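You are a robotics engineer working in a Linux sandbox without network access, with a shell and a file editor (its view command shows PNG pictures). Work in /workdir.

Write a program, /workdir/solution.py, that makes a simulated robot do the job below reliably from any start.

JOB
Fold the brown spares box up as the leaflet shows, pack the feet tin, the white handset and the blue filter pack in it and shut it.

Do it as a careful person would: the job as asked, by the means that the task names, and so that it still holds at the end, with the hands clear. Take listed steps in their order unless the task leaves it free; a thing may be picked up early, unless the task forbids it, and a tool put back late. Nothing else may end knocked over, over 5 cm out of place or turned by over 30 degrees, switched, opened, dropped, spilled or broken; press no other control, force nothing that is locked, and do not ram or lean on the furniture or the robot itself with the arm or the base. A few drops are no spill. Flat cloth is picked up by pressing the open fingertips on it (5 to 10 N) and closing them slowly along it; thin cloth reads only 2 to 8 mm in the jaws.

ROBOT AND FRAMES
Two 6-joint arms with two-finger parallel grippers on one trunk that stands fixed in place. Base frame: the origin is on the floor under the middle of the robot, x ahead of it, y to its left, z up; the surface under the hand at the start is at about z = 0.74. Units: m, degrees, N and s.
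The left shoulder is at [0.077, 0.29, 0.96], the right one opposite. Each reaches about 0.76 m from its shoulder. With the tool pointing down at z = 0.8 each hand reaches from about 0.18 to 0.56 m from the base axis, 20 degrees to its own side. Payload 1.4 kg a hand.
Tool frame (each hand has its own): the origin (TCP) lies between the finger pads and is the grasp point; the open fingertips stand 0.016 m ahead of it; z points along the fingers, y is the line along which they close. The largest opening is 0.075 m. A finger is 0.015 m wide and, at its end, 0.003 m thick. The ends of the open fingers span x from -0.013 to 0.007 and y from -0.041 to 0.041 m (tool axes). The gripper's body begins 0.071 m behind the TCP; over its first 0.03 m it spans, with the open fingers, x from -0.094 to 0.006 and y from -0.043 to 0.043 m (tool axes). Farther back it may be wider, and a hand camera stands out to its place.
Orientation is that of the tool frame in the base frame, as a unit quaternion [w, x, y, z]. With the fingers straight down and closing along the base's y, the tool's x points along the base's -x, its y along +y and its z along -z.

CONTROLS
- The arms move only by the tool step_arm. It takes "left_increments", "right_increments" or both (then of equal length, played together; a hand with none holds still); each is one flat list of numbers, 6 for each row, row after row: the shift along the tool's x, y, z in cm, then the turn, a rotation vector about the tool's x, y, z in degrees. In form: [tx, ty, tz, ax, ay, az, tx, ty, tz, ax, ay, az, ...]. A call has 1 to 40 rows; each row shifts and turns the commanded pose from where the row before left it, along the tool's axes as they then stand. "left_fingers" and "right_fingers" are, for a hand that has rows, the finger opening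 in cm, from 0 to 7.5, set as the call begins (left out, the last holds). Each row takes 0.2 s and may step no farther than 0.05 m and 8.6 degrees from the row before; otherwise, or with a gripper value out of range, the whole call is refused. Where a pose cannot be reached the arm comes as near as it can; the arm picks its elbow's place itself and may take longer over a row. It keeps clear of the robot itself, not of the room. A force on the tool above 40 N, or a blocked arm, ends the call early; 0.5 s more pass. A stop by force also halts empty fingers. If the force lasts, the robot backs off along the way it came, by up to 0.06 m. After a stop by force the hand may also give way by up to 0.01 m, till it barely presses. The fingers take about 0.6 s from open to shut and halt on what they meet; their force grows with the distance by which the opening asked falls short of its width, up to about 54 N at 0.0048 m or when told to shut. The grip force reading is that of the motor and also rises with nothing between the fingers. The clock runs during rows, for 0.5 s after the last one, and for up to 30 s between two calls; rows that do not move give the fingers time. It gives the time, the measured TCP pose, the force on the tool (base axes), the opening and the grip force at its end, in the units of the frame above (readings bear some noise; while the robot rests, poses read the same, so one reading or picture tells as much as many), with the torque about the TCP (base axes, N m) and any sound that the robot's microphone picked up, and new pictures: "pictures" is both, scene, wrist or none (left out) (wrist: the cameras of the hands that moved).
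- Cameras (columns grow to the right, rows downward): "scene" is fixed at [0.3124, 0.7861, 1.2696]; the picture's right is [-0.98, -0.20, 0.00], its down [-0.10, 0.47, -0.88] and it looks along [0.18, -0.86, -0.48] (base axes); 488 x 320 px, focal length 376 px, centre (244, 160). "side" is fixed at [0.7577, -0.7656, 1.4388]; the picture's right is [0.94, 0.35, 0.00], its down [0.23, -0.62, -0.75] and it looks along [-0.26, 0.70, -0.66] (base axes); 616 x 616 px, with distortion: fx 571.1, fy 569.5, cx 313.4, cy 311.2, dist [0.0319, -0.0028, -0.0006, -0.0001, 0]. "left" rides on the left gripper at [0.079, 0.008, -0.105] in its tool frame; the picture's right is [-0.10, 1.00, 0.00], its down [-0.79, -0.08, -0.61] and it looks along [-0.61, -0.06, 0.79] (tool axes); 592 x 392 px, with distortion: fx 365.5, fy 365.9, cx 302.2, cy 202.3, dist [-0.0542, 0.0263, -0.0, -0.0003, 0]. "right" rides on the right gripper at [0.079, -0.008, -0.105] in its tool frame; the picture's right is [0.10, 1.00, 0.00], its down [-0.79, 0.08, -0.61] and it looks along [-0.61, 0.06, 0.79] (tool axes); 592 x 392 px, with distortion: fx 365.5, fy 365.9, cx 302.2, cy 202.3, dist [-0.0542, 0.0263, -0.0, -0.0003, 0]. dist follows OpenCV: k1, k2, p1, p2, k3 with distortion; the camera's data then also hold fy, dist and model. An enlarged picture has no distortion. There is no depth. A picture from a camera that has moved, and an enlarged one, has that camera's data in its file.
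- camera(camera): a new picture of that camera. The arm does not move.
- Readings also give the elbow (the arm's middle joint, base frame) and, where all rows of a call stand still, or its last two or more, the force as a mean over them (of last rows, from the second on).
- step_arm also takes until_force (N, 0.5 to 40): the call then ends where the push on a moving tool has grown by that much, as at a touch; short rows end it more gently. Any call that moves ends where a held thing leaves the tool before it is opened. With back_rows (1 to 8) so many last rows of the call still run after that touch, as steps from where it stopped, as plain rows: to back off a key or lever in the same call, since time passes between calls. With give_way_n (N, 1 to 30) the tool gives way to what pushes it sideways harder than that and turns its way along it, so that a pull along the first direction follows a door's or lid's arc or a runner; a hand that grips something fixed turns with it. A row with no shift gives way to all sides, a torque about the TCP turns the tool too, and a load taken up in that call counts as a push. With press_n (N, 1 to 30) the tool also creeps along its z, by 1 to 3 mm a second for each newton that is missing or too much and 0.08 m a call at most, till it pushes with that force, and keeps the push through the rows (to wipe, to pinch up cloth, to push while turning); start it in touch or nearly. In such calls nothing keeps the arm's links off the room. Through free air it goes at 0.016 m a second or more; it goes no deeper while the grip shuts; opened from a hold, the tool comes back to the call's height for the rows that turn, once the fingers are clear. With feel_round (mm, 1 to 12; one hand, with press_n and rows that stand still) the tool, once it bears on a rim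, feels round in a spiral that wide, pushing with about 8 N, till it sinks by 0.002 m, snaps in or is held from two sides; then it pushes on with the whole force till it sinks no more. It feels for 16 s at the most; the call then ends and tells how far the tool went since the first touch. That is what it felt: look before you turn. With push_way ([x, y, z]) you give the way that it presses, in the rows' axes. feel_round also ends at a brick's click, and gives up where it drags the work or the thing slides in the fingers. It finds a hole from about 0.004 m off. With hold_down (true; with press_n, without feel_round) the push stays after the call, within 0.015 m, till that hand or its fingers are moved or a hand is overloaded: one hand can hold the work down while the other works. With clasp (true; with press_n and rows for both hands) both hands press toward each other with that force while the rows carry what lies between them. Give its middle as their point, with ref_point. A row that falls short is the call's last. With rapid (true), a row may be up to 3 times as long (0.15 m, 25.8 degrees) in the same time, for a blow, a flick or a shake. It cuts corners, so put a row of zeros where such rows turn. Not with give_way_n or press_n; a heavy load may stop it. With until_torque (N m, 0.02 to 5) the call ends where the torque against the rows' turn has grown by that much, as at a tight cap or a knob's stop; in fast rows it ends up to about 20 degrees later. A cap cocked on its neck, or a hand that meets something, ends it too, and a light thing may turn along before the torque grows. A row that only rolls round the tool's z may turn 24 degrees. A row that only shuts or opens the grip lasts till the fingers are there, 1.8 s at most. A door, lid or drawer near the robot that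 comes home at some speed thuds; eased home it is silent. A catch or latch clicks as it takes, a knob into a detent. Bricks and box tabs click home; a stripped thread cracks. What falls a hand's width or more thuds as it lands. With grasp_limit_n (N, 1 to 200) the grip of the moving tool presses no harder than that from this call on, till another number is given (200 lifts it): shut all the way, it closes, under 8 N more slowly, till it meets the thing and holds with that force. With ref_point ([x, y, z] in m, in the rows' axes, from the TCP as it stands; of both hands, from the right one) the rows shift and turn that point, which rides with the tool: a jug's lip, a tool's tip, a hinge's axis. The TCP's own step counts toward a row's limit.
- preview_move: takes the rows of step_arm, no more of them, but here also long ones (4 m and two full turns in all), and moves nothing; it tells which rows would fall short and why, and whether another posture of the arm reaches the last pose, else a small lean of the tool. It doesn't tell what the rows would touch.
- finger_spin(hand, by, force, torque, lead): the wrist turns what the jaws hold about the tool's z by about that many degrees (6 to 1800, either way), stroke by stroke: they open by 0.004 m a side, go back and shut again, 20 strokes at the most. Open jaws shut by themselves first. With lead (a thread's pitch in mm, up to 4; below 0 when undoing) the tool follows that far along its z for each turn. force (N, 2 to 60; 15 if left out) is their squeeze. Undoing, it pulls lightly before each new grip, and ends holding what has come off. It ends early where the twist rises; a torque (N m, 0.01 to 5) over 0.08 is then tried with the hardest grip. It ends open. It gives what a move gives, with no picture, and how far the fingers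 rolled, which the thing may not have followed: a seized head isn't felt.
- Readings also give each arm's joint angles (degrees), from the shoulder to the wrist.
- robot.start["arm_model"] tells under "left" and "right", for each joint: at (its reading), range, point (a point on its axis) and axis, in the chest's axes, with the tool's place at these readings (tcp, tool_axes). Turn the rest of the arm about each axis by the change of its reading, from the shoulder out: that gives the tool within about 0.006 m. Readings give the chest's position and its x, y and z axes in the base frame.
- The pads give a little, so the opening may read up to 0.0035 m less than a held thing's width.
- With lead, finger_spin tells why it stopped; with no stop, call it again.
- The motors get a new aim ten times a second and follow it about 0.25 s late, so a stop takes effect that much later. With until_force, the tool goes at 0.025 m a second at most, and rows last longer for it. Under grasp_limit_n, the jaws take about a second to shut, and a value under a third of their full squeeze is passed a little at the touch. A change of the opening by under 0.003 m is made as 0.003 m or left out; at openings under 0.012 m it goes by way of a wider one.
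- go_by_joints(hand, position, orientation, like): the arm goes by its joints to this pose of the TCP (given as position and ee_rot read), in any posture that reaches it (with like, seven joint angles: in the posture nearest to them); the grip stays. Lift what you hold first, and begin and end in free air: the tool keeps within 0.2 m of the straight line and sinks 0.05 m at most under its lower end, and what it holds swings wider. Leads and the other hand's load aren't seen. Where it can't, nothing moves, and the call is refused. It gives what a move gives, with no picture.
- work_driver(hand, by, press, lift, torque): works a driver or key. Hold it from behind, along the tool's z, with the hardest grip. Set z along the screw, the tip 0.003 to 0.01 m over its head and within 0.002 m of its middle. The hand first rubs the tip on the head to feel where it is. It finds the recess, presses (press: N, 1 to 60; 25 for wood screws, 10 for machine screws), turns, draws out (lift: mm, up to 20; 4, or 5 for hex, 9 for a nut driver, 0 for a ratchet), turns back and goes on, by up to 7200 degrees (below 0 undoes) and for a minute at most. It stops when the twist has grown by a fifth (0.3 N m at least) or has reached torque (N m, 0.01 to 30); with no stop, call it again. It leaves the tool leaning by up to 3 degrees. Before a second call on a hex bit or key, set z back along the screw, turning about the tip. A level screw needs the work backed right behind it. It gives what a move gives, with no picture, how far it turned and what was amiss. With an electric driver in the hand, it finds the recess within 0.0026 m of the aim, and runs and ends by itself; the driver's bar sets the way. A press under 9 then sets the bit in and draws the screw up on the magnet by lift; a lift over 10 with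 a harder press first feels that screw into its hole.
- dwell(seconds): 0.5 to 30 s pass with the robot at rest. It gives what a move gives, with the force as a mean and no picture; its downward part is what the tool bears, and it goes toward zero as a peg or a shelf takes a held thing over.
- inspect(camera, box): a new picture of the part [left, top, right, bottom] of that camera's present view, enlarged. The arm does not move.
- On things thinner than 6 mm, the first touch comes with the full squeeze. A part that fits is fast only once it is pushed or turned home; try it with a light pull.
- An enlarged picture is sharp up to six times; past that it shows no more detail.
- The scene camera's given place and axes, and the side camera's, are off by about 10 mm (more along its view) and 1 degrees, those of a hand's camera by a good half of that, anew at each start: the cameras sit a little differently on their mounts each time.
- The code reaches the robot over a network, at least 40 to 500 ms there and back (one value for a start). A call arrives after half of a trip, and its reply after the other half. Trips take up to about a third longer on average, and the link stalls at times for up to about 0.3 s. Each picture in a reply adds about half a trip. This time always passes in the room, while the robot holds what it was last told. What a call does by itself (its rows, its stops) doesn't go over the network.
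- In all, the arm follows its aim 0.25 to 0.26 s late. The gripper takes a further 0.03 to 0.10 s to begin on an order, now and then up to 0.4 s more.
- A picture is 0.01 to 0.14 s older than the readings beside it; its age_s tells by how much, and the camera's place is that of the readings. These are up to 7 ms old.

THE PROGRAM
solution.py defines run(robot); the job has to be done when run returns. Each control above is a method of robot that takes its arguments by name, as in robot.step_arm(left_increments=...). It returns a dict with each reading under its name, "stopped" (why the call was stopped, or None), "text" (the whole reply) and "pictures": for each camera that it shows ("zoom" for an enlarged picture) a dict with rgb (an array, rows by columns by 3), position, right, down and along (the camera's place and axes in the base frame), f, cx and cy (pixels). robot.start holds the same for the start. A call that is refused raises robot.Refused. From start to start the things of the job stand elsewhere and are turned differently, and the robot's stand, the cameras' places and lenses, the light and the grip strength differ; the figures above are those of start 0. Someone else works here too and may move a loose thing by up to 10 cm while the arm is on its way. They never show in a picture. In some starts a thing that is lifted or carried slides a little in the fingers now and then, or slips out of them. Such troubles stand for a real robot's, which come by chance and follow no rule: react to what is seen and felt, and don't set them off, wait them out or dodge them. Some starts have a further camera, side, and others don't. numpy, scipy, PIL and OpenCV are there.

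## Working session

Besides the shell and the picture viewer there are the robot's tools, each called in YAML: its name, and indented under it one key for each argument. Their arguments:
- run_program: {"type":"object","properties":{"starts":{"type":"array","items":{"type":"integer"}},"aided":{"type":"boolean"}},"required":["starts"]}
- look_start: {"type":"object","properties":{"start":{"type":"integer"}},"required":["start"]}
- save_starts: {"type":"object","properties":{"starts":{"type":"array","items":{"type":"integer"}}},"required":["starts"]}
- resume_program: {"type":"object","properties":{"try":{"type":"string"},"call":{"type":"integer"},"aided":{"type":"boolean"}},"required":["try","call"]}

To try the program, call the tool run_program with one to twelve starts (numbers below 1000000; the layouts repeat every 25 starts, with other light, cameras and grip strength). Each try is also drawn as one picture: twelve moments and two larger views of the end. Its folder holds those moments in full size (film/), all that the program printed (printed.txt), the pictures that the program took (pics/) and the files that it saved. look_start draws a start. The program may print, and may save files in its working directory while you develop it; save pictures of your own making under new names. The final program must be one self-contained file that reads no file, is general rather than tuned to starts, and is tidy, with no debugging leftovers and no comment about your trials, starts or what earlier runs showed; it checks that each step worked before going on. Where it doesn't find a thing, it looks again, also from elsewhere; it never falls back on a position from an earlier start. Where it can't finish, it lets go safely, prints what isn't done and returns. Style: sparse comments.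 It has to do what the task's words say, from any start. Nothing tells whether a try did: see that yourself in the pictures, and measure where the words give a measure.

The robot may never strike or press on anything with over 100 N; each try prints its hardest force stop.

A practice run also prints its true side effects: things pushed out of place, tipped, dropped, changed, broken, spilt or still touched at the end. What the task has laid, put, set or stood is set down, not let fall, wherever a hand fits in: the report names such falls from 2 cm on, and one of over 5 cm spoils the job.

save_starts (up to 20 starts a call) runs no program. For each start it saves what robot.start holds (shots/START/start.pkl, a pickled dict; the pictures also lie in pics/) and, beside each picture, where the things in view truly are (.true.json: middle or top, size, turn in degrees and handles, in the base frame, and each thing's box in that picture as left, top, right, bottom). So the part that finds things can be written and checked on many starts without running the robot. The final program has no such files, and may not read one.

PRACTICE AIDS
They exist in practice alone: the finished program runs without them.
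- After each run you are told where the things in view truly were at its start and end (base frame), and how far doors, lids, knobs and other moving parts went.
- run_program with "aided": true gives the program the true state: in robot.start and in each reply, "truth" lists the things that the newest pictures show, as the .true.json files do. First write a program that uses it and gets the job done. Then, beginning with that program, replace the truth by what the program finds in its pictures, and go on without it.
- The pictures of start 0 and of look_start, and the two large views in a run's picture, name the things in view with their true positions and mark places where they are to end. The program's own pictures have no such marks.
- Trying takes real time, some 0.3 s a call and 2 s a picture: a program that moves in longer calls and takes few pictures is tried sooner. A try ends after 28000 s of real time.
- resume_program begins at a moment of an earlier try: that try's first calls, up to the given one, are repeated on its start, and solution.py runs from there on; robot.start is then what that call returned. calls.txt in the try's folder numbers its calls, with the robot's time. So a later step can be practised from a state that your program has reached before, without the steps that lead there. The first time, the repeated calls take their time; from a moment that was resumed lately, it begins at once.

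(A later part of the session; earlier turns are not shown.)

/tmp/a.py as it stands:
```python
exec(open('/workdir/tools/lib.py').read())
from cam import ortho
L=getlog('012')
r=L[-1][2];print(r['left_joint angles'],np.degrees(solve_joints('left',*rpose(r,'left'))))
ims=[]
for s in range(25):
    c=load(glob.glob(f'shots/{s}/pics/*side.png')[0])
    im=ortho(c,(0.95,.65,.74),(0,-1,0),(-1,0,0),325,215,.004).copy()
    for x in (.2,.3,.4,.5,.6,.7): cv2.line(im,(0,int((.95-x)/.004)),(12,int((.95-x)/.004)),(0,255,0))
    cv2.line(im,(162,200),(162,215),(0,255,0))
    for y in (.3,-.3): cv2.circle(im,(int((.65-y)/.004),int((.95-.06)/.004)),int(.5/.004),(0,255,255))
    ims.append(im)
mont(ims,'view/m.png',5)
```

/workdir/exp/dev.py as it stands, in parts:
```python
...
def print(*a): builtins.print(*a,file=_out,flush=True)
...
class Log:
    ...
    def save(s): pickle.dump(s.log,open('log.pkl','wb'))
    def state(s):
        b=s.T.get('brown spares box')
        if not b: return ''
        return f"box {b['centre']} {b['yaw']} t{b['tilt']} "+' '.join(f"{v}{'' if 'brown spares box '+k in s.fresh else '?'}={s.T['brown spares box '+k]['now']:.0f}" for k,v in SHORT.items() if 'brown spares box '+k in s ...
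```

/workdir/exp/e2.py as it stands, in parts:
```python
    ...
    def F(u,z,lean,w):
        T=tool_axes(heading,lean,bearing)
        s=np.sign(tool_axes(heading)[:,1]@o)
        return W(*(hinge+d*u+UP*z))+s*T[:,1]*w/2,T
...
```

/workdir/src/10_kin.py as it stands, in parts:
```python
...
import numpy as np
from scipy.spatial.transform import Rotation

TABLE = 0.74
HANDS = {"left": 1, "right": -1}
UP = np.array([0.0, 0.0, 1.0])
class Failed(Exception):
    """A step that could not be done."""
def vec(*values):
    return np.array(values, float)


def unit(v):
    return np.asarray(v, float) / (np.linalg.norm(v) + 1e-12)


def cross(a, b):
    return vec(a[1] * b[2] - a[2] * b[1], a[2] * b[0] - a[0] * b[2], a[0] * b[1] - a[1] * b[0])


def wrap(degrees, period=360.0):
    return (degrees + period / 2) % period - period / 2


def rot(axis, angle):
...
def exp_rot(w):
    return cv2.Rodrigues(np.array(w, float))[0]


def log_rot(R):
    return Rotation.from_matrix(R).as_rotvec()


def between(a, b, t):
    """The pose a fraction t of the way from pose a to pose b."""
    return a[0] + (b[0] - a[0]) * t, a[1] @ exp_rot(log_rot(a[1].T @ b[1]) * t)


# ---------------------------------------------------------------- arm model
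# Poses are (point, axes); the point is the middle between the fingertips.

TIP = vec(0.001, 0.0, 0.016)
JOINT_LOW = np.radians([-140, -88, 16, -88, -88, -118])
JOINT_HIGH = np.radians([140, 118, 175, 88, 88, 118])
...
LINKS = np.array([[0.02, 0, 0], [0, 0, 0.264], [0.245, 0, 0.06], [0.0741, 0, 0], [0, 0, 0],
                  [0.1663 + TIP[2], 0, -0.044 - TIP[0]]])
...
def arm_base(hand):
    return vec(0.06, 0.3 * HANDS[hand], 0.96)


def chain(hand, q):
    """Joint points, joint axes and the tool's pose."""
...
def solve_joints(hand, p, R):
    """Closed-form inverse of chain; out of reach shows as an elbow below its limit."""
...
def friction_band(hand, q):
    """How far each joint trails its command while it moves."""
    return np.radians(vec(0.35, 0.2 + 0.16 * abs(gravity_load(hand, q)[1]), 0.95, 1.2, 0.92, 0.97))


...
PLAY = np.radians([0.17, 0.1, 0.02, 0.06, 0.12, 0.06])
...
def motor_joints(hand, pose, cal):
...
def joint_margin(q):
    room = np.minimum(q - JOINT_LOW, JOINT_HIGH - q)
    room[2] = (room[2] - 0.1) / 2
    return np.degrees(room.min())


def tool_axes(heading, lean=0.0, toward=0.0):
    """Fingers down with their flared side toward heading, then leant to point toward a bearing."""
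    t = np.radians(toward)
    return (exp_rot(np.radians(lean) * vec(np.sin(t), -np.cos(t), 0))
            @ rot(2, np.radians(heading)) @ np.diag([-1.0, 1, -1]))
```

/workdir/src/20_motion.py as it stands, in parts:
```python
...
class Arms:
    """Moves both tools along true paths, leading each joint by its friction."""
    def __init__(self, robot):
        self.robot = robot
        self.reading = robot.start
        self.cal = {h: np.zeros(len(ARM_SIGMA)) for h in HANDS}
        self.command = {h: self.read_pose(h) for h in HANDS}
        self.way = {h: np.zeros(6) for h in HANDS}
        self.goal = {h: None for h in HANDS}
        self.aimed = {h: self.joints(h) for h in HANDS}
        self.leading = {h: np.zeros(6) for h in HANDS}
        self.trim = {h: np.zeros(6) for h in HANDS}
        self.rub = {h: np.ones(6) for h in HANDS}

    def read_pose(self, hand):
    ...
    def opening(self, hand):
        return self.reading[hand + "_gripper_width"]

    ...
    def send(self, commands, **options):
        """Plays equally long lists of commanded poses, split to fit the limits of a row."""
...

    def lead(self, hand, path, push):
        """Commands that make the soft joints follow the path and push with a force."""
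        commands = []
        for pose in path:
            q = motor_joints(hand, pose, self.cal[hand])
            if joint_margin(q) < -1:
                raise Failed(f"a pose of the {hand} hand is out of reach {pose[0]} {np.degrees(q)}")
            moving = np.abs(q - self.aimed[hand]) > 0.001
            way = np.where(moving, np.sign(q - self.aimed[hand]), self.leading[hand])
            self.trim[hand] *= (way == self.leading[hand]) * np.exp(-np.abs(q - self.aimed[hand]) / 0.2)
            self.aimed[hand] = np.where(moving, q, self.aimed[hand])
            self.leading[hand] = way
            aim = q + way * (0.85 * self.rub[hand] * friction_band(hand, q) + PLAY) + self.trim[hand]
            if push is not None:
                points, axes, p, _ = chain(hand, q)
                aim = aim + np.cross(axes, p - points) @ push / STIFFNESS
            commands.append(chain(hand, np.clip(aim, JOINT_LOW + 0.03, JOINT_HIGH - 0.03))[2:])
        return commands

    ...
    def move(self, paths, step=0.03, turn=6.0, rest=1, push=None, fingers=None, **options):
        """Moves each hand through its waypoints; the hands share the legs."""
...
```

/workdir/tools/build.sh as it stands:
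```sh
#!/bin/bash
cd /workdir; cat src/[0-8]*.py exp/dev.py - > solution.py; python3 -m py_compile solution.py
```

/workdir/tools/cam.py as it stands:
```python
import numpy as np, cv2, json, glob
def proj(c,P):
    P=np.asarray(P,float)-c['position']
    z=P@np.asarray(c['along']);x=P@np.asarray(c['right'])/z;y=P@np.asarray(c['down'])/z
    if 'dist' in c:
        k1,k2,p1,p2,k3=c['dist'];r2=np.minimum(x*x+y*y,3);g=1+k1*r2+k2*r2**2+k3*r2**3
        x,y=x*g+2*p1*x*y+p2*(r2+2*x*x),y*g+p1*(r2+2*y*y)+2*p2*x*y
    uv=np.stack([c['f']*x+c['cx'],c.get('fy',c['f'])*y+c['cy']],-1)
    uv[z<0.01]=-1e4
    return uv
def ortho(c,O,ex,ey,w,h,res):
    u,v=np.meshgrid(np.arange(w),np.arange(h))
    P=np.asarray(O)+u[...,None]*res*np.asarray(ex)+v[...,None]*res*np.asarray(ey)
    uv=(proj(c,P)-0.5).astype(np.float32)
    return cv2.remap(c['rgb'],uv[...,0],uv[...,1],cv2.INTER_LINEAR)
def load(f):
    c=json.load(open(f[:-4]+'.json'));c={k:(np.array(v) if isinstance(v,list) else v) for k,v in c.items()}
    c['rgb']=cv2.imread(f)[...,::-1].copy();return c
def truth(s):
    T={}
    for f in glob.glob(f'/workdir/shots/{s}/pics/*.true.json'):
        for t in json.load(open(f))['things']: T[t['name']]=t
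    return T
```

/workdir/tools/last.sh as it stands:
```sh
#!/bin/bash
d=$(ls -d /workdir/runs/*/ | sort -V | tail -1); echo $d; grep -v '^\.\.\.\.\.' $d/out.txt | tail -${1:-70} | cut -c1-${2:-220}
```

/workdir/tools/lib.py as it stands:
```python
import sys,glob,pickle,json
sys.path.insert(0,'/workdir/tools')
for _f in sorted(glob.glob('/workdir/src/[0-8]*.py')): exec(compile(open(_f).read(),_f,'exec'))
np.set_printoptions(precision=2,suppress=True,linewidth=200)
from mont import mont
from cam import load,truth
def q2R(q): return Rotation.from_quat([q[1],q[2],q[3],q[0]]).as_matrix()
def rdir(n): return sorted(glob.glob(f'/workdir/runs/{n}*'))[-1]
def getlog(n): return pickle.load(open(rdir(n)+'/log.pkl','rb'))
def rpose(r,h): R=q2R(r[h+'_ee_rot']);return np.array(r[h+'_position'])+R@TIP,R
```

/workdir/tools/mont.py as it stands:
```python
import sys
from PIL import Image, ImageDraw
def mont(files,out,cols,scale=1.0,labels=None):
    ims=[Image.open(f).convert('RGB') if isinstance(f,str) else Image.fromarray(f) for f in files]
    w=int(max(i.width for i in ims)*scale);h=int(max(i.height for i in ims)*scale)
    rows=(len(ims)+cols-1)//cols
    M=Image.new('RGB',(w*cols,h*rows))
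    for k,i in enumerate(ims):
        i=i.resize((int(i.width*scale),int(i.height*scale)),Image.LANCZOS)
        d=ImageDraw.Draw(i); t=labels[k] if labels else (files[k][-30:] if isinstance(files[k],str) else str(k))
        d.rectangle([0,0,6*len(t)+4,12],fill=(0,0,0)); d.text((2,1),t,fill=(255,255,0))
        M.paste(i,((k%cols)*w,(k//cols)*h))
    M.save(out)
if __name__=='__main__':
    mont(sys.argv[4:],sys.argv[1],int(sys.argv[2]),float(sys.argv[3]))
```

```bash
cd /workdir && tools/last.sh 80
```

```text
/workdir/runs/018_start0/
22 down A [55.9  1.9] B [-11.1   4. ] [-0.   3.6] 0.1 box [0.396, 0.038, 0.741] 180.0 t0 wL?=1
24 press A [56.8  0.9] B [-10.2   2.8] [ 0.5 17.4] 0.1 box [0.396, 0.038, 0.741] 180.0 t0 wL?=1
26 pinch A [46.2 -0.4] B [-8.9  2.4] [ 0.4 17.5] 15.0 box [0.396, 0.038, 0.741] 180.0 t0 wL?=1
28 roll A [35.1 27. ] B [-6.8  3. ] [ 0.2 22.5] 6.4 box [0.396, 0.038, 0.741] 180.0 t0 sR=38 wL?=1
32 up A [66.2 89.8] B [-8.6 89. ] [-1.2  0.3] 0.1 box [0.398, 0.038, 0.742] 179.0 t0 sR=15 wL?=1
38 down A [44.9  1.3] B [-13.9   3.3] [1.  4.9] 0.0 box [0.398, 0.038, 0.741] 179.0 t0 sR?=15 wL=1
40 press A [45.2  1.2] B [-13.6   3.1] [ 0.6 16.4] 0.1 box [0.398, 0.038, 0.742] 179.0 t0 sR?=15 wL=1
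42 pinch A [38.4  0.8] B [-13.1   3.3] [ 0.9 17.8] 9.9 box [0.398, 0.037, 0.742] 179.0 t0 sR?=15 wL=1
44 roll A [24.6 26.4] B [-7.   3.7] [ 0.8 21.7] 5.8 box [0.398, 0.038, 0.742] 179.0 t0 sR?=15 wL=1 fl=47
48 up A [67.3 87.4] B [-7.2 86.8] [-0.3 -1.5] 0.0 box [0.398, 0.04, 0.742] 179.0 t0 sR?=15 wL=1 fl=22
56 out A [51.6  4.8] B [40.7  8.8] [0.7 3.2] 0.0 box [0.398, 0.039, 0.741] 179.0 t0 sR=15 wL?=1 fl=10
58 30 A [36.8  6.8] B [36.8  6.8] [ 4.7 -0.2] 0.0 box [0.398, 0.04, 0.741] 179.0 t0 sR=15 wL=1 fl=24
60 60 A [32.6 24.3] B [32.6 24.3] [4. 1.] 0.0 box [0.398, 0.04, 0.741] 179.0 t0 sR=15 lid=1 wL=1 fl=43
62 free A [51.4  9. ] B [51.4  9. ] [0.  0.6] 0.0 box [0.398, 0.04, 0.741] 179.0 t0 sR=15 wL?=1 fl=22
64 30 A [37.2  8. ] B [37.2  8. ] [5.2 1.5] 0.1 box [0.398, 0.04, 0.741] 179.0 t0 sR=15 wL?=1 fl=24
66 60 A [33.  24.3] B [33.  24.3] [4.  0.2] 0.0 box [0.398, 0.04, 0.741] 179.0 t0 sR=15 lid=1 wL=1 fl=42
68 90 A [20.2 34.8] B [20.2 34.8] [4.7 2.3] 0.1 box [0.398, 0.04, 0.741] 179.0 t0 sR=15 wL=1 fl=68
70 free A [51.3  9.7] B [51.3  9.7] [0.3 0.2] 0.1 box [0.398, 0.04, 0.741] 179.0 t0 sR=15 wL?=1 fl=33
72 30 A [32.7  9.3] B [32.7  9.3] [3.5 1.2] 0.0 box [0.398, 0.04, 0.741] 179.0 t0 sR=15 wL=1 fl=36
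74 60 A [27.6 23.3] B [27.6 23.3] [3.3 0.1] 0.1 box [0.398, 0.04, 0.741] 179.0 t0 sR=15 wL=1 fl=58
76 90 A [15.8 33.3] B [15.8 33.3] [5.2 1.4] 0.1 box [0.398, 0.04, 0.741] 179.0 t0 sR=15 wL=1 fl=84
78 120 A [ 4.3 33.4] B [ 4.3 33.4] [5.1 2.2] 0.0 box [0.398, 0.04, 0.741] 179.0 t0 sR=15 wL=1 fl=100
80 free A [51.5  9.3] B [51.5  9.3] [-0.7  0.7] 0.1 box [0.398, 0.04, 0.741] 179.0 t0 sR=15 wL?=1 fl=51
82 30 A [24.8  7.4] B [24.8  7.4] [ 2.  -2.3] 0.1 box [0.398, 0.04, 0.741] 179.0 t0 sR=15 wL=1 fl=51
84 60 A [20.  22.5] B [20.  22.5] [1.9 1. ] 0.1 box [0.398, 0.04, 0.741] 179.0 t0 sR=15 lid=1 wL=1 fl=76
86 90 A [10.8 28.9] B [10.8 28.9] [4.3 0.8] 0.0 box [0.398, 0.04, 0.741] 179.0 t0 sR=15 wL=1 fl=100
88 120 A [ 1.4 30.4] B [ 1.4 30.4] [4.4 1.4] 0.0 box [0.398, 0.04, 0.741] 179.0 t0 sR=15 wL=1 fl=109
90 150 A [-8.4 25.6] B [-8.4 25.6] [4.2 2.4] 0.0 box [0.398, 0.04, 0.741] 179.0 t0 sR=15 wL=1 fl=126
92 free A [51.3  9.4] B [51.3  9.4] [ 0.6 -0.1] 0.1 box [0.398, 0.04, 0.741] 179.0 t0 sR=15 wL?=1 fl=67
```

```bash
cd /workdir
tools/build.sh <<'E'
import re
def run(robot):
    R=Log(robot);A=Arms(R);out=[]
    try:
        A.move({k:[(vec(.36,.33*v,.9),tool_axes(0))] for k,v in HANDS.items()})
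        rng=np.random.default_rng(0)
        def rows(h,poses):
            r=[];p0,R0=A.command[h]
            for p,T in poses:
                r+=list(100*R0.T@(p-T@TIP-p0+R0@TIP))+list(np.degrees(log_rot(R0.T@T)));p0,R0=p,T
            return r
        def ori(s): return tool_axes(rng.uniform(-110,110)-s*35,rng.uniform(0,45),-s*rng.uniform(-30,130))
        ok=lambda h,p:joint_margin(solve_joints(h,*p))>3
        while len(out)<500:
            a,b=('left','right') if len(out)%2 else ('right','left');s=HANDS[a]
            pa=(vec(rng.uniform(.3,.5),rng.uniform(-.08,.08),.75),ori(s));T=ori(-s)
            if len(out)<350:
                p1=(pa[0]+vec(rng.uniform(-.09,.09),0,rng.uniform(0,.05)),T);p0=(p1[0]+vec(0,-s*.3,0),T)
            else:
                pa=A.command[a];T=tool_axes(rng.uniform(-110,110)+s*35,rng.uniform(0,55),rng.uniform(-130,130))
                p1=(vec(.2,-s*rng.uniform(-.1,.5),rng.uniform(.74,.84)),T);p0=(p1[0]+vec(.22,0,0),T)
            if not(ok(a,pa) and ok(b,p0) and ok(b,p1)): continue
            t=robot.preview_move(**{a+'_increments':rows(a,[A.command[a],pa,pa]),b+'_increments':rows(b,[p0,p0,p1])})['text']
            out.append((a,b,pa,p0,p1,t))
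            if len(out)%50==0: print(t)
    except Exception: print(traceback.format_exc()[-600:])
    finally: pickle.dump(out,open('col.pkl','wb'))
E
```

```text
(no output)
```

run_program:
  starts: [0]
  aided: true

```text
start 0: the program ran to its end; ended at 122 s after 502 calls; force stops 0; side effects: none; picture: runs/019_start0/film.png
truly, at the start (base frame, m): brown spares box middle [0.451, -0.047, 0.742], turned -158.0 degrees; feet tin middle [0.399, 0.304, 0.752], turned -49.0 degrees; brown spares box inside top [0.451, -0.048, 0.744], turned -158.0 degrees; white handset middle [0.643, 0.059, 0.748], turned 117.0 degrees; blue filter pack middle [0.663, -0.431, 0.75], turned -158.0 degrees; brown spares box right back ear middle [0.39, -0.188, 0.742], turned to -0.0 degrees (shut 90.0, open 0.0); brown spares box inner wall middle [0.391, 0.102, 0.742], turned to -0.0 degrees (shut 90.0, open 0.0); brown spares box right side middle [0.349, -0.088, 0.742], turned to 0.1 degrees (shut 90.0, open 0.0); brown spares box wall top middle [0.4, 0.079, 0.742], turned to -0.0 degrees (shut 90.0, open 0.0); brown spares box right front ear middle [0.308, 0.016, 0.742], turned to 0.0 degrees (shut 90.0, open 0.0); brown spares box front wall middle [0.41, 0.055, 0.742], turned to -0.0 degrees (shut 90.0, open 0.0); brown spares box right lid wing middle [0.44, -0.285, 0.742], turned to 0.0 degrees (shut 90.0, open 0.0); brown spares box back wall middle [0.492, -0.148, 0.742], turned to 0.0 degrees (shut 90.0, open 0.0); brown spares box left front ear middle [0.51, 0.098, 0.743], turned to -0.0 degrees (shut 90.0, open 0.0); brown spares box lid middle [0.531, -0.245, 0.742], turned to -0.0 degrees (shut 90.0, open 0.0); brown spares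 box left back ear middle [0.592, -0.107, 0.743], turned to -0.0 degrees (shut 90.0, open 0.0)
truly, at the end (base frame, m): brown spares box middle [0.451, -0.047, 0.742], turned -158.0 degrees; feet tin middle [0.399, 0.304, 0.752], turned -49.0 degrees; brown spares box inside top [0.451, -0.048, 0.744], turned -158.0 degrees; white handset middle [0.643, 0.059, 0.748], turned 117.0 degrees; blue filter pack middle [0.663, -0.431, 0.75], turned -158.0 degrees; brown spares box right lid wing middle [0.44, -0.285, 0.742], turned to 0.0 degrees (shut 90.0, open 0.0); brown spares box right back ear middle [0.39, -0.188, 0.742], turned to -0.0 degrees (shut 90.0, open 0.0); folded orange t-shirt middle [0.433, -0.508, 0.771], turned -89.0 degrees; folded orange t-shirt middle [0.431, -0.505, 0.75], turned -91.0 degrees; brown spares box lid middle [0.531, -0.245, 0.742], turned to -0.0 degrees (shut 90.0, open 0.0); brown spares box lid flap middle [0.568, -0.337, 0.742], turned to -0.0 degrees (shut 90.0, open 0.0); brown spares box back wall middle [0.492, -0.148, 0.742], turned to 0.0 degrees (shut 90.0, open 0.0); brown spares box inner wall middle [0.391, 0.102, 0.742], turned to -0.0 degrees (shut 90.0, open 0.0); brown spares box right side middle [0.349, -0.088, 0.742], turned to 0.1 degrees (shut 90.0, open 0.0); brown spares box wall top middle [0.4, 0.079, 0.742], turned to -0.0 degrees (shut 90.0, open 0.0); brown spares box left front ear middle [0.51, 0.098, 0.743], turned to -0.0 degrees (shut 90.0, open 0.0)
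truly, parts that move: brown spares box right back ear turns from 90 (shut) to 0 (open) degrees: -0 at the start, -0 to -0 on the way, -0 at the end; brown spares box inner wall turns from 90 (shut) to 0 (open) degrees: -0 at the start, -0 to -0 on the way, -0 at the end; brown spares box right side turns from 90 (shut) to 0 (open) degrees: 0.1 at the start, 0.1 to 0.1 on the way, 0.1 at the end; brown spares box wall top turns from 90 (shut) to 0 (open) degrees: -0 at the start, -0 to -0 on the way, -0 at the end; brown spares box right front ear turns from 90 (shut) to 0 (open) degrees: 0 at the start, 0 to 0 on the way, 0 at the end; brown spares box front wall turns from 90 (shut) to 0 (open) degrees: -0 at the start, -0 to -0 on the way, -0 at the end; brown spares box right lid wing turns from 90 (shut) to 0 (open) degrees: 0 at the start, 0 to 0 on the way, 0 at the end; brown spares box back wall turns from 90 (shut) to 0 (open) degrees: 0 at the start, 0 to 0 on the way, 0 at the end
```

```bash
cd /workdir && tools/last.sh 30 250
```

```text
/workdir/runs/019_start0/
every row is in reach
right hand would fall short: row 3 (row 3: the arm would meet the other arm; short by 0.029 m and 0.0 degrees; another posture of the arm reaches the last pose)
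right hand would fall short: row 3 (row 3: the arm would meet the other arm; short by 0.164 m and 0.0 degrees; another posture of the arm reaches the last pose)
right hand would fall short: row 1, 2, 3 (row 1: the arm would meet the robot's body; short by 0.009 m and 2.0 degrees; no clear posture reaches the last pose from here; it does with the tool turned by [-11.0, 7.0, -7.0] degrees about the base axes)
right hand would fall short: row 3 (row 3: the arm would meet the other arm; short by 0.025 m and 0.0 degrees; another posture of the arm reaches the last pose)
right hand would fall short: row 3 (row 3: the arm would meet the other arm; short by 0.129 m and 0.0 degrees; another posture of the arm reaches the last pose)
right hand would fall short: row 3 (row 3: the arm would meet the other arm; short by 0.008 m and 0.0 degrees; another posture of the arm reaches the last pose)
every row is in reach
right hand would fall short: row 3 (row 3: the arm would meet the robot's body; short by 0.059 m and 0.0 degrees; no clear posture reaches the last pose from here)
right hand would fall short: row 3 (row 3: the arm would meet the robot's body; short by 0.075 m and 0.0 degrees; no clear posture reaches the last pose from here; it does with the tool turned by [-27.0, 13.0, 5.0] degrees about the base axes)
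```

```bash
cd /workdir && cat > tools/colfit.py <<'E'
exec(open('/workdir/tools/lib.py').read())
import re,collections
from scipy.optimize import least_squares
D=pickle.load(open(rdir('019')+'/col.pkl','rb'))
AA=[];AB=[];free=[];cnt=collections.Counter()
for a,b,pa,p0,p1,t in D:
    m=re.match(r"(\w+) hand would fall short: row 3 \(row 3: the arm would meet the (other arm|robot's body); short by ([\d.]+) m and ([\d.]+) deg",t)
    if t.startswith('every'): free.append((a,b,pa,p1))
    elif m and m[1]==b and t.count('fall short')==1 and float(m[4])<1:
        p=(p1[0]+unit(p0[0]-p1[0])*float(m[3]),p1[1])
        (AA if m[2][0]=='o' else AB).append((a,b,pa,p))
    else: cnt[t[:75]]+=1
print(len(AA),len(AB),len(free),cnt.most_common(8))
def frames(h,p):
    P,A,_,R=chain(h,solve_joints(h,*p));return P,A,p[0],R
def seg(a,b,n=6): return [np.array(a)+(np.array(b)-a)*t for t in np.linspace(0,1,n)]
def parts(h,p):
    P,A,o,R=frames(h,p);T=lambda *v:o+R@vec(*v)/1000
    return dict(tip=[T(0,y,0) for y in(-39,39)],fin=sum([seg(T(0,y,-10),T(-10,y*1.2,-70),4) for y in(-39,39)],[]),flare=[T(-85,y,-72) for y in(-42,42)],
      motor=seg(T(-45,0,-90),T(-45,0,-182)),cam=[T(86,0,-131)],stalk=seg(T(0,0,-150),T(70,0,-140),4),wr=seg(P[3],P[4],4),fore=seg(P[2],P[3],12))
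names=list(parts('left',AA[0][2]));n=len(names)
def dm(a,b,pa,pb):
    X,Y=parts(a,pa),parts(b,pb)
    return np.array([[np.linalg.norm(np.array(X[i])[:,None]-np.array(Y[j]),axis=2).min() for j in names] for i in names])*1000
M=np.array([dm(*x) for x in AA]);Fm=np.array([dm(*x) for x in free])
g=lambda M,r:(M-r[:,None]-r).reshape(len(M),-1)
s=least_squares(lambda r:np.r_[g(M,r).min(1),np.minimum(0,g(Fm,r).min(1))],np.array([10,15,15,45,30,15,45,40.]),loss='soft_l1',f_scale=3)
print(dict(zip(names,s.x.round(0))));e=g(M,s.x).min(1);print(np.percentile(e,[0,5,25,50,75,95,100]),np.sort(g(Fm,s.x).min(1))[:8])
print(collections.Counter(tuple(sorted((names[k//n],names[k%n]))) for k in g(M,s.x).argmin(1)))
def db(b,p):
    X=parts(b,p)
    return np.array([np.linalg.norm(np.maximum(0,np.maximum(np.array(X[i])-(.16,.47,.89),(-1,-.47,.84)-np.array(X[i]))),axis=1).min() for i in names])*1000
B=np.array([db(x[1],x[3]) for x in AB]);e=B-s.x
print(np.percentile(e.min(1),[0,5,25,50,75,95,100]),{names[k]:np.sort(e.min(1)[e.argmin(1)==k]).round(0) for k in set(e.argmin(1))})
E
python3 tools/colfit.py
```

```text
241 107 137 [('right hand would fall short: row 1, 2, 3 (row 1: the arm would meet the rob', 6), ('left hand would fall short: row 1, 2, 3 (row 1: the arm would meet the robo', 4), ("left hand would fall short: row 1, 2 (row 1: the arm would meet the robot's", 1), ("left hand would fall short: row 2, 3 (row 2: the arm would meet the robot's", 1), ("right hand would fall short: row 2, 3 (row 2: the arm would meet the robot'", 1), ('left hand would fall short: row 3 (row 3: the arm would meet the other arm;', 1), ("left hand would fall short: row 1, 3 (row 1: the arm would meet the robot's", 1)]
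{'tip': np.float64(-5.0), 'fin': np.float64(5.0), 'flare': np.float64(14.0), 'motor': np.float64(-5.0), 'cam': np.float64(-7.0), 'stalk': np.float64(-63.0), 'wr': np.float64(66.0), 'fore': np.float64(31.0)}
[-24.11 -14.64  -3.85   0.17   7.5   23.05  48.  ] [-27.25 -18.34 -17.48 -14.3  -14.19 -13.88 -12.16 -11.41]
Counter({('wr', 'wr'): 113, ('flare', 'wr'): 47, ('cam', 'wr'): 41, ('flare', 'flare'): 17, ('fin', 'flare'): 13, ('fin', 'fin'): 6, ('fin', 'wr'): 2, ('flare', 'motor'): 2})
[-59.89 -26.81   6.93  12.73  20.82  34.99  46.63] {'fin': array([-1.,  2.,  2.,  4.,  5.,  6.,  7.,  7.,  8.,  9., 10., 11., 11., 12., 13., 16., 16., 17., 17., 17., 17., 18., 18., 19., 19., 20., 20., 20., 20., 20., 21., 22., 22., 23., 23., 25., 30., 32.,
       45.]), 'flare': array([-14., -14.,  -9.,  -6.,  -4.,  -3.,  -0.,   3.,   7.,   9.,   9.,  13.,  13.,  13.,  14.,  21.,  25.,  37.]), 'cam': array([ 7.,  7.,  7.,  7.,  7.,  7.,  8.,  9., 12., 12., 13., 14., 16., 17., 22., 25., 28., 29., 32., 33., 36., 47.]), 'wr': array([-60., -51., -48., -35., -33., -30., -20., -16., -15., -12.,   3.,   8.,   9.,  11.,  12.,  13.,  17.,  19.,  19.,  20.,  21.,  24.,  24.,  29.,  31.,  31.,  40.,  42.])}
```

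```bash
cd /workdir && head -14 tools/colfit.py > /tmp/a.py && cat >> /tmp/a.py <<'E'
def fr(h,p):
    P,A,o,R=chain(h,solve_joints(h,*p))
    f=unit(P[3]-P[2])
    return np.array([np.c_[R,o*1000],np.c_[A[5],np.cross(A[4],A[5]),A[4],P[4]*1000],np.c_[np.cross(A[3],A[4]),A[3],A[4],P[4]*1000],np.c_[f,A[3],np.cross(f,A[3]),P[3]*1000]])
def prep(S): return np.array([fr(x[0],x[2]) for x in S]),np.array([fr(x[1],x[3]) for x in S])
PA,PF,PB=prep(AA),prep(free),prep(AB)
# frame, x,y,z,r, mirrored
S0=[(0,0,39,0,5,1),(0,0,45,-70,15,1),(0,-80,45,-72,15,1),(0,-45,0,-120,30,0),(0,86,0,-131,25,0),(1,0,0,0,45,0),(2,0,0,40,40,0),(2,-74,0,20,45,0),(3,-80,0,0,35,0),(3,-160,0,0,35,0)]
x0=np.array([s[1:5] for s in S0],float)
def sph(F,x):
    x=x.reshape(-1,4);C=[];r=[]
    for s,v in zip(S0,x):
        for m in ((1,-1) if s[5] else (1,)): C.append(F[:,s[0]]@vec(v[0],m*v[1],v[2],1));r.append(v[3])
    return np.stack(C,1),np.array(r)
def daa(P,x):
    a,r=sph(P[0],x);b,_=sph(P[1],x);return (np.linalg.norm(a[:,:,None]-b[:,None],axis=3)-r-r[:,None]).reshape(len(a),-1).min(1)
def dab(P,x,y):
    b,r=sph(P[1],x);return (np.linalg.norm(np.maximum(0,np.maximum(b-(y[0],y[1],y[2]),(-1000,-y[1],y[3])-b)),axis=2)-r).min(1)
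y0=vec(160,470,890,840)
def res(z):
    x,y=z[:-4],z[-4:]
    return np.r_[daa(PA,x),dab(PB,x,y),np.minimum(0,np.minimum(daa(PF,x),dab(PF,x,y))),(x-x0.ravel())*.1,(y-y0)*.1]
best=None;rng=np.random.default_rng(0)
for k in range(6):
    z=np.r_[x0.ravel()+rng.normal(0,8,x0.size)*(k>0),y0]
    if k%2: z[26]*=-1
    s=least_squares(res,z,loss='soft_l1',f_scale=2,max_nfev=60)
    if best is None or s.cost<best.cost: best=s
    print(s.cost)
x,y=best.x[:-4],best.x[-4:];print(x.reshape(-1,4).round(0),y)
pc=[0,5,25,50,75,95,100]
print(np.percentile(daa(PA,x),pc),np.percentile(dab(PB,x,y),pc),np.sort(np.minimum(daa(PF,x),dab(PF,x,y)))[:5])
E
python3 /tmp/a.py; cp /tmp/a.py tools/colfit2.py
```

```text
  File "/tmp/a.py", line 15
    def fr(h,p):
    ^^^
IndentationError: expected an indented block after function definition on line 14
```

```bash
cd /workdir && sed -i 14d tools/colfit2.py && python3 tools/colfit2.py | tail -n +2
```

```text
1341.2889897213645
1757.4877612083615
2300.4907574654158
1652.5317005160362
1518.1026313395498
2170.5165662599466
[[ -15.   80.  -11.    0.]
 [  44.   79.  -76.    0.]
 [ -92.   54.  -77.   12.]
 [ -51.   27. -144.   10.]
 [  93.   -0. -143.    9.]
 [   3.   -1.    9.   34.]
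 [   1.    0.   68.   35.]
 [ -68.    1.    4.   52.]
 [-131.  -14.    4.   35.]
 [-160.   -0.    0.   35.]] [161.04 465.54 871.34 765.47]
[-13.04  -7.41  -2.2    0.11   2.3    7.95  21.74] [-11.53  -4.65  -0.16  -0.07  -0.07   3.01  12.71] [-5.91 -4.93 -3.47 -2.6  -2.22]
```

```bash
cd /workdir && python3 - <<'E'
s=open('src/10_kin.py').read()
s=s.replace('''    """The pose a fraction t of the way from pose a to pose b."""
    return a[0] + (b[0] - a[0]) * t, a[1] @ exp_rot(log_rot(a[1].T @ b[1]) * t)''','''    """The pose a fraction t of the way from pose a to pose b."""
    return a[0] + (b[0] - a[0]) * t, a[1] @ exp_rot(log_rot(a[1].T @ b[1]) * t)


def raised(pose, height):
    return pose[0] + UP * height, pose[1]''')
s+='''

class Frame:
    """Level axes on the table, in mm and degrees; they may be mirrored."""

    def __init__(self, origin, ex, ey):
        self.origin, self.axes = origin, np.column_stack([ex, ey, UP])
        self.mirror = np.sign(cross(ex, ey)[2])

    def at(self, x, y, z=0.0):
        return self.origin + self.axes @ (x, y, z) / 1000

    def local(self, point):
        return 1000 * (point - self.origin) @ self.axes

    def sub(self, x, y, ex, ey):
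        return Frame(self.at(x, y), self.axes[:, :2] @ ex, self.axes[:, :2] @ ey)

    def pose(self, x, y, z, heading, lean_x=0.0, lean_y=0.0, aside=0.0, push=(0, 0, 0)):
        """Flared side toward heading, fingers pointing along x and y by the leans.

        With aside, the tool's middle lies that far from the point along the closing line, toward x.
        """
        heading, lean_x, lean_y = np.radians([heading, lean_x, lean_y])
        R = self.axes @ rot(1, -lean_x) @ rot(0, lean_y) @ rot(2, heading) * (-1, self.mirror, -1)
        shift = -np.sign(np.sin(heading)) * self.mirror * aside / 1000 * R[:, 1]
        return self.at(x, y, z) + shift, R, self.axes @ push
'''
open('src/10_kin.py','w').write(s)
s=open('src/20_motion.py').read()
s=s[:s.index("    def lead(")]+'''    def lead(self, hand, pose, push):
        """The command that makes the soft joints reach a pose and push with a force."""
        q = motor_joints(hand, pose, self.cal[hand])
        if joint_margin(q) < -2:
            raise Failed(f"a pose of the {hand} hand is out of reach {pose[0]} {np.degrees(q)}")
        moving = np.abs(q - self.aimed[hand]) > 0.001
        self.leading[hand] = np.where(moving, np.sign(q - self.aimed[hand]), self.leading[hand])
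        self.aimed[hand] = np.where(moving, q, self.aimed[hand])
        points, axes, p, _ = chain(hand, q)
        aim = (q + self.leading[hand] * (0.85 * friction_band(hand, q) + PLAY) - DROOP
               + np.cross(axes, p - points) @ push / STIFFNESS)
        return chain(hand, np.clip(aim, JOINT_LOW + 0.03, JOINT_HIGH - 0.03))[2:]

    def bear(self, hand, push, pose=None, **options):
        """Pushes from where the hand stands, or from a pose close by."""
        self.goal[hand] = (*(pose or self.pose(hand))[:2], push)
        self.aimed[hand] = motor_joints(hand, self.goal[hand][:2], self.cal[hand])
        self.leading[hand] = np.zeros(6)
        return self.move({hand: [self.goal[hand]]}, **options)

    def move(self, paths, step=0.03, turn=6.0, rest=1, fingers=None, **options):
        """Moves each hand through its waypoints (point, axes[, push]); the hands share the legs."""
        legs = max(len(w) for w in paths.values())
        commands = {h: [] for h in paths}
        for i in range(legs):
            last = {h: self.goal[h] or (*self.pose(h), np.zeros(3)) for h in paths}
            to = {h: (*w[min(i, len(w) - 1)], np.zeros(3))[:3] for h, w in paths.items()}
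            n = int(max(max(np.linalg.norm(to[h][0] - last[h][0]) / step,
                            np.degrees(np.linalg.norm(log_rot(last[h][1].T @ to[h][1]))) / turn)
                        for h in paths)) + 1
            for h in paths:
                for t in np.arange(1, n + 1) / n:
                    push = last[h][2] + t * (to[h][2] - last[h][2])
                    commands[h].append(self.lead(h, between(last[h], to[h], t), push))
            self.goal.update(to)
        options.update({h + "_fingers": w / 10 for h, w in (fingers or {}).items()})
        return self.send({h: c + c[-1:] * rest for h, c in commands.items()}, **options)


STIFFNESS = vec(75, 75, 75, 20, 11, 11)
DROOP = np.radians([0, 0.12, 0.25, 0, 0, 0])
'''
s=s.replace('''        return self.reading[hand + "_gripper_width"]''','''        return 1000 * self.reading[hand + "_gripper_width"]''')
s=s.replace('''        self.trim = {h: np.zeros(6) for h in HANDS}
        self.rub = {h: np.ones(6) for h in HANDS}
''','')
open('src/20_motion.py','w').write(s)
open('src/30_plan.py','w').write('''

# ---------------------------------------------------------------- choosing postures

HAND_BALLS = np.array([[-10, 35, -12, 6], [-10, -35, -12, 6], [40, 38, -76, 6], [40, -38, -76, 6],
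                       [-92, 20, -77, 12], [-92, -20, -77, 12], [-48, 0, -135, 36],
                       [87, 0, -135, 18], [-45, 0, -182, 36]]) / 1000
BALL_RADII = np.r_[HAND_BALLS[:, 3], 0.035, 0.052, 0.04]


def arm_room(hand, poses, opening, cal):
    """For many poses at once: the joints' margin in degrees, and balls that cover the arm."""
    p, R = np.array([w[0] for w in poses]) - cal[6:9], np.array([w[1] for w in poses])
    wrist = p - R @ (TIP + (0.044, 0, 0.1663))
    reach = wrist - arm_base(hand)
    span = np.hypot(reach[:, 0], reach[:, 1])
    out = reach * (1, 1, 0) / span[:, None]
    side = np.cross(UP, out)
    swing = np.arcsin(np.clip((R[:, :, 2] * side).sum(1), -1, 1))
    pitch = np.arctan2(-R[:, 2, 2], (R[:, :, 2] * out).sum(1))
    along = np.cos(pitch)[:, None] * out - np.sin(pitch)[:, None] * UP
    back = np.cross(along, side)
    roll = np.arctan2((R[:, :, 1] * back).sum(1), -(R[:, :, 0] * back).sum(1))
    r = span - LINKS[0, 0] - LINKS[3, 0] * np.cos(pitch)
    z = reach[:, 2] + LINKS[3, 0] * np.sin(pitch)
    upper, fore = LINKS[1, 2], np.linalg.norm(LINKS[2])
    c = (r * r + z * z - upper ** 2 - fore ** 2) / (2 * upper * fore)
    bend = np.arccos(np.clip(c, -1, 1)) - 3 * np.maximum(c - 1, 0)
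    shoulder = np.arctan2(r, z) - np.arctan2(fore * np.sin(bend), upper + fore * np.cos(bend))
    elbow = bend + np.arctan2(LINKS[2, 2], LINKS[2, 0])
    q = np.c_[0 * r, shoulder, elbow, pitch - shoulder - elbow + np.pi / 2, swing, roll] - cal[:6]
    room = np.minimum(q - JOINT_LOW, JOINT_HIGH - q)
    room[:, 2] = (room[:, 2] - 0.1) / 2
    local = HAND_BALLS[:, :3] + np.sign(HAND_BALLS[:, 1:2]) * vec(0, opening / 2000, 0)
    knuckle = wrist - 0.068 * along
    forearm = np.sin(shoulder + bend)[:, None] * out + np.cos(shoulder + bend)[:, None] * UP
    balls = np.concatenate([p[:, None] + local @ R.transpose(0, 2, 1),
                            np.stack([wrist + 0.068 * back, knuckle, knuckle - 0.12 * forearm], 1)], 1)
    return np.degrees(room.min(1)), balls


def tightness(arms, moves):
    """The least room, in mm, that the hands' (poses, opening) leave; a degree counts as 2.5 mm."""
    room, covers = [], []
    for hand, (poses, opening) in moves.items():
        margin, balls = arm_room(hand, poses, opening, arms.cal[hand])
        outside = np.maximum(np.maximum(balls - (0.162, 0.47, 0.88), (-1, -0.47, 0.76) - balls), 0)
        room += [2.5 * margin.min(), 1000 * (np.linalg.norm(outside, axis=2) - BALL_RADII).min() - 8,
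                 1000 * (balls[:, 6:, 2] - BALL_RADII[6:] - TABLE).min() - 35]
        covers.append(balls.reshape(-1, 3))
    if len(covers) == 2:
        a, b = [np.resize(BALL_RADII, len(c)) for c in covers]
        room.append(1000 * (cdist(*covers) - a[:, None] - b).min() - 10)
    return min(room)


def choose(arms, make, ranges, enough=25.0):
    """Picks values, each from (low, liked, high, cost of straying), that leave the arms room."""
    low, liked, high, weight = np.array(ranges, float).T
    rng = np.random.default_rng(0)

    def worth(x):
        stray = (x - liked) / np.maximum(high - liked, liked - low).clip(1e-6)
        return min(tightness(arms, make(*x)), enough) - weight @ stray ** 2

    tried = [(worth(x), x) for x in [liked, *rng.uniform(low, high, (60, len(low)))]]
    for spread in (0.25, 0.18, 0.12, 0.08, 0.05):
        tried = sorted(tried, key=lambda t: -t[0])[:5]
        for _, x in tried * 8:
            x = np.clip(x + spread * (high - low) * rng.normal(size=len(x)) * (rng.random(len(x)) < 0.6),
                        low, high)
            tried.append((worth(x), x))
    best = max(tried, key=lambda t: t[0])[1]
    return best, tightness(arms, make(*best))
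''')
s=open('src/10_kin.py').read()
s=s.replace("from scipy.spatial.transform","from scipy.spatial.distance import cdist\nfrom scipy.spatial.transform")
open('src/10_kin.py','w').write(s)
E
cat > exp/e3.py <<'E'
P=dict(pictures='scene')
class Job:
    def __init__(s,robot):
        s.R=Log(robot);s.arms=A=Arms(s.R)
        A.cal['left'][:11]=np.r_[np.radians([-.4,-.35,-.14,.6,1.1,-3.3]),.0018,.0043,-.003,.0042,.0063]
        A.cal['right'][:11]=np.r_[np.radians([.2,1.18,-1.19,-4.9,-1.6,2.6]),-.0239,.0009,.0054,-.001,-.0048]
        s.front,s.back='left','right';s.sync()
    def sync(s):
        b=s.R.T['brown spares box'];Rb=rot(2,np.radians(b['yaw']))
        s.box=Frame(vec(*b['centre'][:2],.74),Rb[:,0],Rb[:,1])
    def sh(s,t,h=None,F=None):
        A=s.arms;x=[]
        if h: x=[F.local(A.pose(h)[0]),'w%.0f'%A.opening(h),np.array(A.reading[h+'_force'])@F.axes]
        print(len(s.R.log)-1,t,*x,s.R.state())
    def park(s,hands=HANDS):
        s.arms.move({k:[(vec(.36,.3*HANDS[k],.9),tool_axes(0))] for k in hands},**P);s.sync()
    def drag(s,to,yaw1):
        A=s.arms;B=s.box;yaw=np.arctan2(*B.axes[1::-1,0]);d=np.radians(wrap(yaw1-np.degrees(yaw)))
        def at(t,z,N=0):
            Rb=rot(2,yaw+d*t);F=Frame(B.origin+(vec(*to,.74)-B.origin)*t,Rb[:,0],Rb[:,1])
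            return {'left':F.pose(50,-60,z,180,push=(0,0,-N)),'right':F.pose(50,220,z,180,push=(0,0,-N))}
        go=lambda L,**k:A.move({h:[x[h] for x in L] for h in HANDS},**k)
        go([at(0,60),at(0,12)],fingers={h:40 for h in HANDS});go([at(0,1),at(0,1,7)],step=.004)
        go([at(t,2,7) for t in (.33,.66,1)]+[at(1,2),at(1,50)],step=.008,**P);s.sync();s.sh('dragged')
    def lift(s,h,F,L,span,top,back=14,grip=17):
        A=s.arms;w=min(75,L+8+back)
        def make(y,pitch,flip): return {h:([F.pose(-back,y,3,np.sign(flip+1e-9)*90,r,pitch,w/2) for r in (-2,top)],w)}
        (y,pitch,flip),room=choose(A,make,[span,(-20,0,20,10),(-1,0,1,0)]);H=np.sign(flip+1e-9)*90
        print('lift',y,pitch,H,room)
        at=lambda b,r,w,N=0:F.pose(*b,H,r,pitch,w/2,(0,0,-N))
        def inner():
            p,T=A.pose(h);return F.local(p-np.sign(T[:,1]@F.axes[:,0])*T[:,1]*A.opening(h)/2000)
        z=6*abs(np.sin(np.radians(pitch)))
        for k in range(2):
            A.move({h:[at((-back,y,90),-2,w),at((-back,y,14),-2,w)]},fingers={h:w})
            A.move({h:[at((-back,y,z+1),-2,w)]},step=.004)
            A.bear(h,-20*UP);b=inner()
            A.bear(h,-20*UP,at(b,-2,L-b[0]),rest=2,fingers={h:0},grasp_limit_n=grip,**P);b=inner();s.sh('pinch',h,F)
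            r=-2
            if A.opening(h)>L-4:
                A.move({h:[at(b,r,L-b[0],25) for r in np.linspace(-2,top,6)]},turn=8,**P);s.sh('roll',h,F);r=top
            ok=A.opening(h)>L-8
            A.move({h:[at(inner(),r,75)]},fingers={h:75},rest=2)
            A.move({h:[at((-back,y,60),r,75),at((-back,y,90),0,75)]},**P);s.sh('up')
            if ok: return True
    def hold(s,h,pose):
        A=s.arms
        A.move({h:[raised(pose,.09)]},fingers={h:0},rest=2,grasp_limit_n=200)
        A.move({h:[raised(pose,.012)]},step=.02,rest=0);A.move({h:[pose]},step=.005);A.bear(h,-18*UP)
    def release(s,h):
        A=s.arms;p=A.pose(h);A.move({h:[p,raised(p,.01),raised(p,.09)]},**P)
    def over(s,h,F,L,width,span,spot,top=175,a0=20):
        A=s.arms;o='left' if h=='right' else 'right';r=L-11
        def path(y,pitch,H,l0,l1,angles):
            out=[]
            for a in angles:
                t=np.radians(a);f=width*(12+.415*(a-12))*.02/r*min(1,a/120)
                out.append(F.pose(r*np.cos(t)+4*np.sin(t),y,2+r*np.sin(t)-4*np.cos(t),H,l0+(l1-l0)*np.clip((a-30)/120,0,1),pitch,push=(-f*np.sin(t),0,f*np.cos(t))))
            return out
        def make(y,pitch,H,l0,l1,u,v,hh,lu,lv):
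            return {h:([F.pose(L+14,y,6,H,l0,pitch)]+path(y,pitch,H,l0,l1,(90,top)),0),o:([s.box.pose(u,v,2,hh,lu,lv)],0)}
        sg=1 if o==s.front else -1
        x,room=choose(A,make,[span[:4],(-30,0,30,3),(span[4]-25,span[4],span[4]+25,5),(-30,-20,15,8),(-10,20,40,3),*spot,(60,180,300,0),(-30,0,10,2),(-35,sg*10,35,2)])
        print('over',x,room);y,pitch,H,l0,l1=x[:5]
        s.hold(o,make(*x)[o][0][0])
        z=5+6*abs(np.sin(np.radians(pitch)))
        A.move({h:[F.pose(L+14,y,80,H,l0,pitch)]},fingers={h:0},rest=2,grasp_limit_n=200)
        A.move({h:[F.pose(L+14,y,20,H,l0,pitch),F.pose(L+10,y,z,H,l0,pitch),F.pose(L-6,y,z,H,l0,pitch)]},step=.008,**P);s.sh('touch',h,F)
        for an in ((20,30,45,60),(75,90,105,120),np.linspace(130,top,4)):
            A.move({h:path(*x[:5],an)},step=.006,**P);s.sh(an[-1],h,F)
        A.move({h:[w[:2] for w in path(*x[:5],(140,110,80))]+[F.pose(20,y,80,H,0,pitch)]},**P);s.sh('free')
        s.release(o)
def run(robot):
    J=Job(robot)
    try: body(J)
    except Exception: print(traceback.format_exc()[-500:])
    finally: J.R.save()
E
cat exp/e3.py - <<'E' | tools/build.sh
def body(J):
    J.drag((.39,.05),-186);J.park()
    side=lambda k:J.box.sub(k*86.5,0,(k,0),(0,1))
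    J.lift('left',side(1),45,(-70,0,70,3),35);J.sync()
    J.lift('left',side(-1),45,(-70,0,70,3),50);J.sync()
    for k in (1,-1):
        J.over('left',side(k),45,170,(-70,-30,0,3,90),[(-20,0,20,1),(30,45,65,3)]);J.sync()
    J.park()
E
```

```text
(no output)
```

run_program:
  starts: [0]
  aided: true

```text
start 0: the program ran to its end; ended at 84 s after 58 calls; force stops 0; side effects: ft tee was pushed out of place; sb box is still touched; picture: runs/020_start0/film.png
truly, at the start (base frame, m): brown spares box middle [0.451, -0.047, 0.742], turned -158.0 degrees; feet tin middle [0.399, 0.304, 0.752], turned -49.0 degrees; brown spares box inside top [0.451, -0.048, 0.744], turned -158.0 degrees; white handset middle [0.643, 0.059, 0.748], turned 117.0 degrees; blue filter pack middle [0.663, -0.431, 0.75], turned -158.0 degrees; brown spares box right back ear middle [0.39, -0.188, 0.742], turned to -0.0 degrees (shut 90.0, open 0.0); brown spares box inner wall middle [0.391, 0.102, 0.742], turned to -0.0 degrees (shut 90.0, open 0.0); brown spares box right side middle [0.349, -0.088, 0.742], turned to 0.1 degrees (shut 90.0, open 0.0); brown spares box wall top middle [0.4, 0.079, 0.742], turned to -0.0 degrees (shut 90.0, open 0.0); brown spares box right front ear middle [0.308, 0.016, 0.742], turned to 0.0 degrees (shut 90.0, open 0.0); brown spares box front wall middle [0.41, 0.055, 0.742], turned to -0.0 degrees (shut 90.0, open 0.0); brown spares box right lid wing middle [0.44, -0.285, 0.742], turned to 0.0 degrees (shut 90.0, open 0.0); brown spares box back wall middle [0.492, -0.148, 0.742], turned to 0.0 degrees (shut 90.0, open 0.0); brown spares box left front ear middle [0.51, 0.098, 0.743], turned to -0.0 degrees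 (shut 90.0, open 0.0); brown spares box lid middle [0.531, -0.245, 0.742], turned to -0.0 degrees (shut 90.0, open 0.0); brown spares box left back ear middle [0.592, -0.107, 0.743], turned to -0.0 degrees (shut 90.0, open 0.0)
truly, at the end (base frame, m): brown spares box middle [0.393, 0.089, 0.741], turned -176.0 degrees; feet tin middle [0.399, 0.304, 0.752], turned -49.0 degrees; brown spares box inside top [0.394, 0.088, 0.743], turned -176.0 degrees; white handset middle [0.643, 0.059, 0.748], turned 117.0 degrees; blue filter pack middle [0.663, -0.431, 0.75], turned -158.0 degrees; brown spares box back wall middle [0.401, -0.02, 0.742], turned to 0.1 degrees (shut 90.0, open 0.0); brown spares box left side middle [0.496, 0.096, 0.757], turned to 42.4 degrees (shut 90.0, open 0.0); brown spares box right side middle [0.286, 0.082, 0.749], turned to 19.2 degrees (shut 90.0, open 0.0); brown spares box right back ear middle [0.294, -0.027, 0.749], turned to 1.0 degrees (shut 90.0, open 0.0); brown spares box left back ear middle [0.504, -0.012, 0.757], turned to 0.0 degrees (shut 90.0, open 0.0); brown spares box left front ear middle [0.489, 0.208, 0.757], turned to -0.1 degrees (shut 90.0, open 0.0); brown spares box front wall middle [0.386, 0.198, 0.742], turned to 0.1 degrees (shut 90.0, open 0.0); brown spares box lid middle [0.408, -0.124, 0.742], turned to -0.1 degrees (shut 90.0, open 0.0); brown spares box right lid wing middle [0.309, -0.133, 0.742], turned to 0.1 degrees (shut 90.0, open 0.0); brown spares box right front ear middle [0.278, 0.193, 0.749], turned to 1.0 degrees (shut 90.0, open 0.0); brown spares box wall top middle [0.384, 0.224, 0.742], turned to 0.0 degrees (shut 90.0, open 0.0)
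truly, parts that move: brown spares box right back ear turns from 90 (shut) to 0 (open) degrees: -0 at the start, -0 to 1.1 on the way, 1 at the end; brown spares box inner wall turns from 90 (shut) to 0 (open) degrees: -0 at the start, -0 to -0 on the way, 0 at the end; brown spares box right side turns from 90 (shut) to 0 (open) degrees: 0.1 at the start, 0.1 to 19.2 on the way, 19.2 at the end; brown spares box wall top turns from 90 (shut) to 0 (open) degrees: -0 at the start, -0 to 0.1 on the way, 0 at the end; brown spares box right front ear turns from 90 (shut) to 0 (open) degrees: 0 at the start, 0 to 1.2 on the way, 1 at the end; brown spares box front wall turns from 90 (shut) to 0 (open) degrees: -0 at the start, -0 to 0.2 on the way, 0.1 at the end; brown spares box right lid wing turns from 90 (shut) to 0 (open) degrees: 0 at the start, 0 to 0.1 on the way, 0.1 at the end; brown spares box back wall turns from 90 (shut) to 0 (open) degrees: 0 at the start, 0 to 0.6 on the way, 0.1 at the end
```

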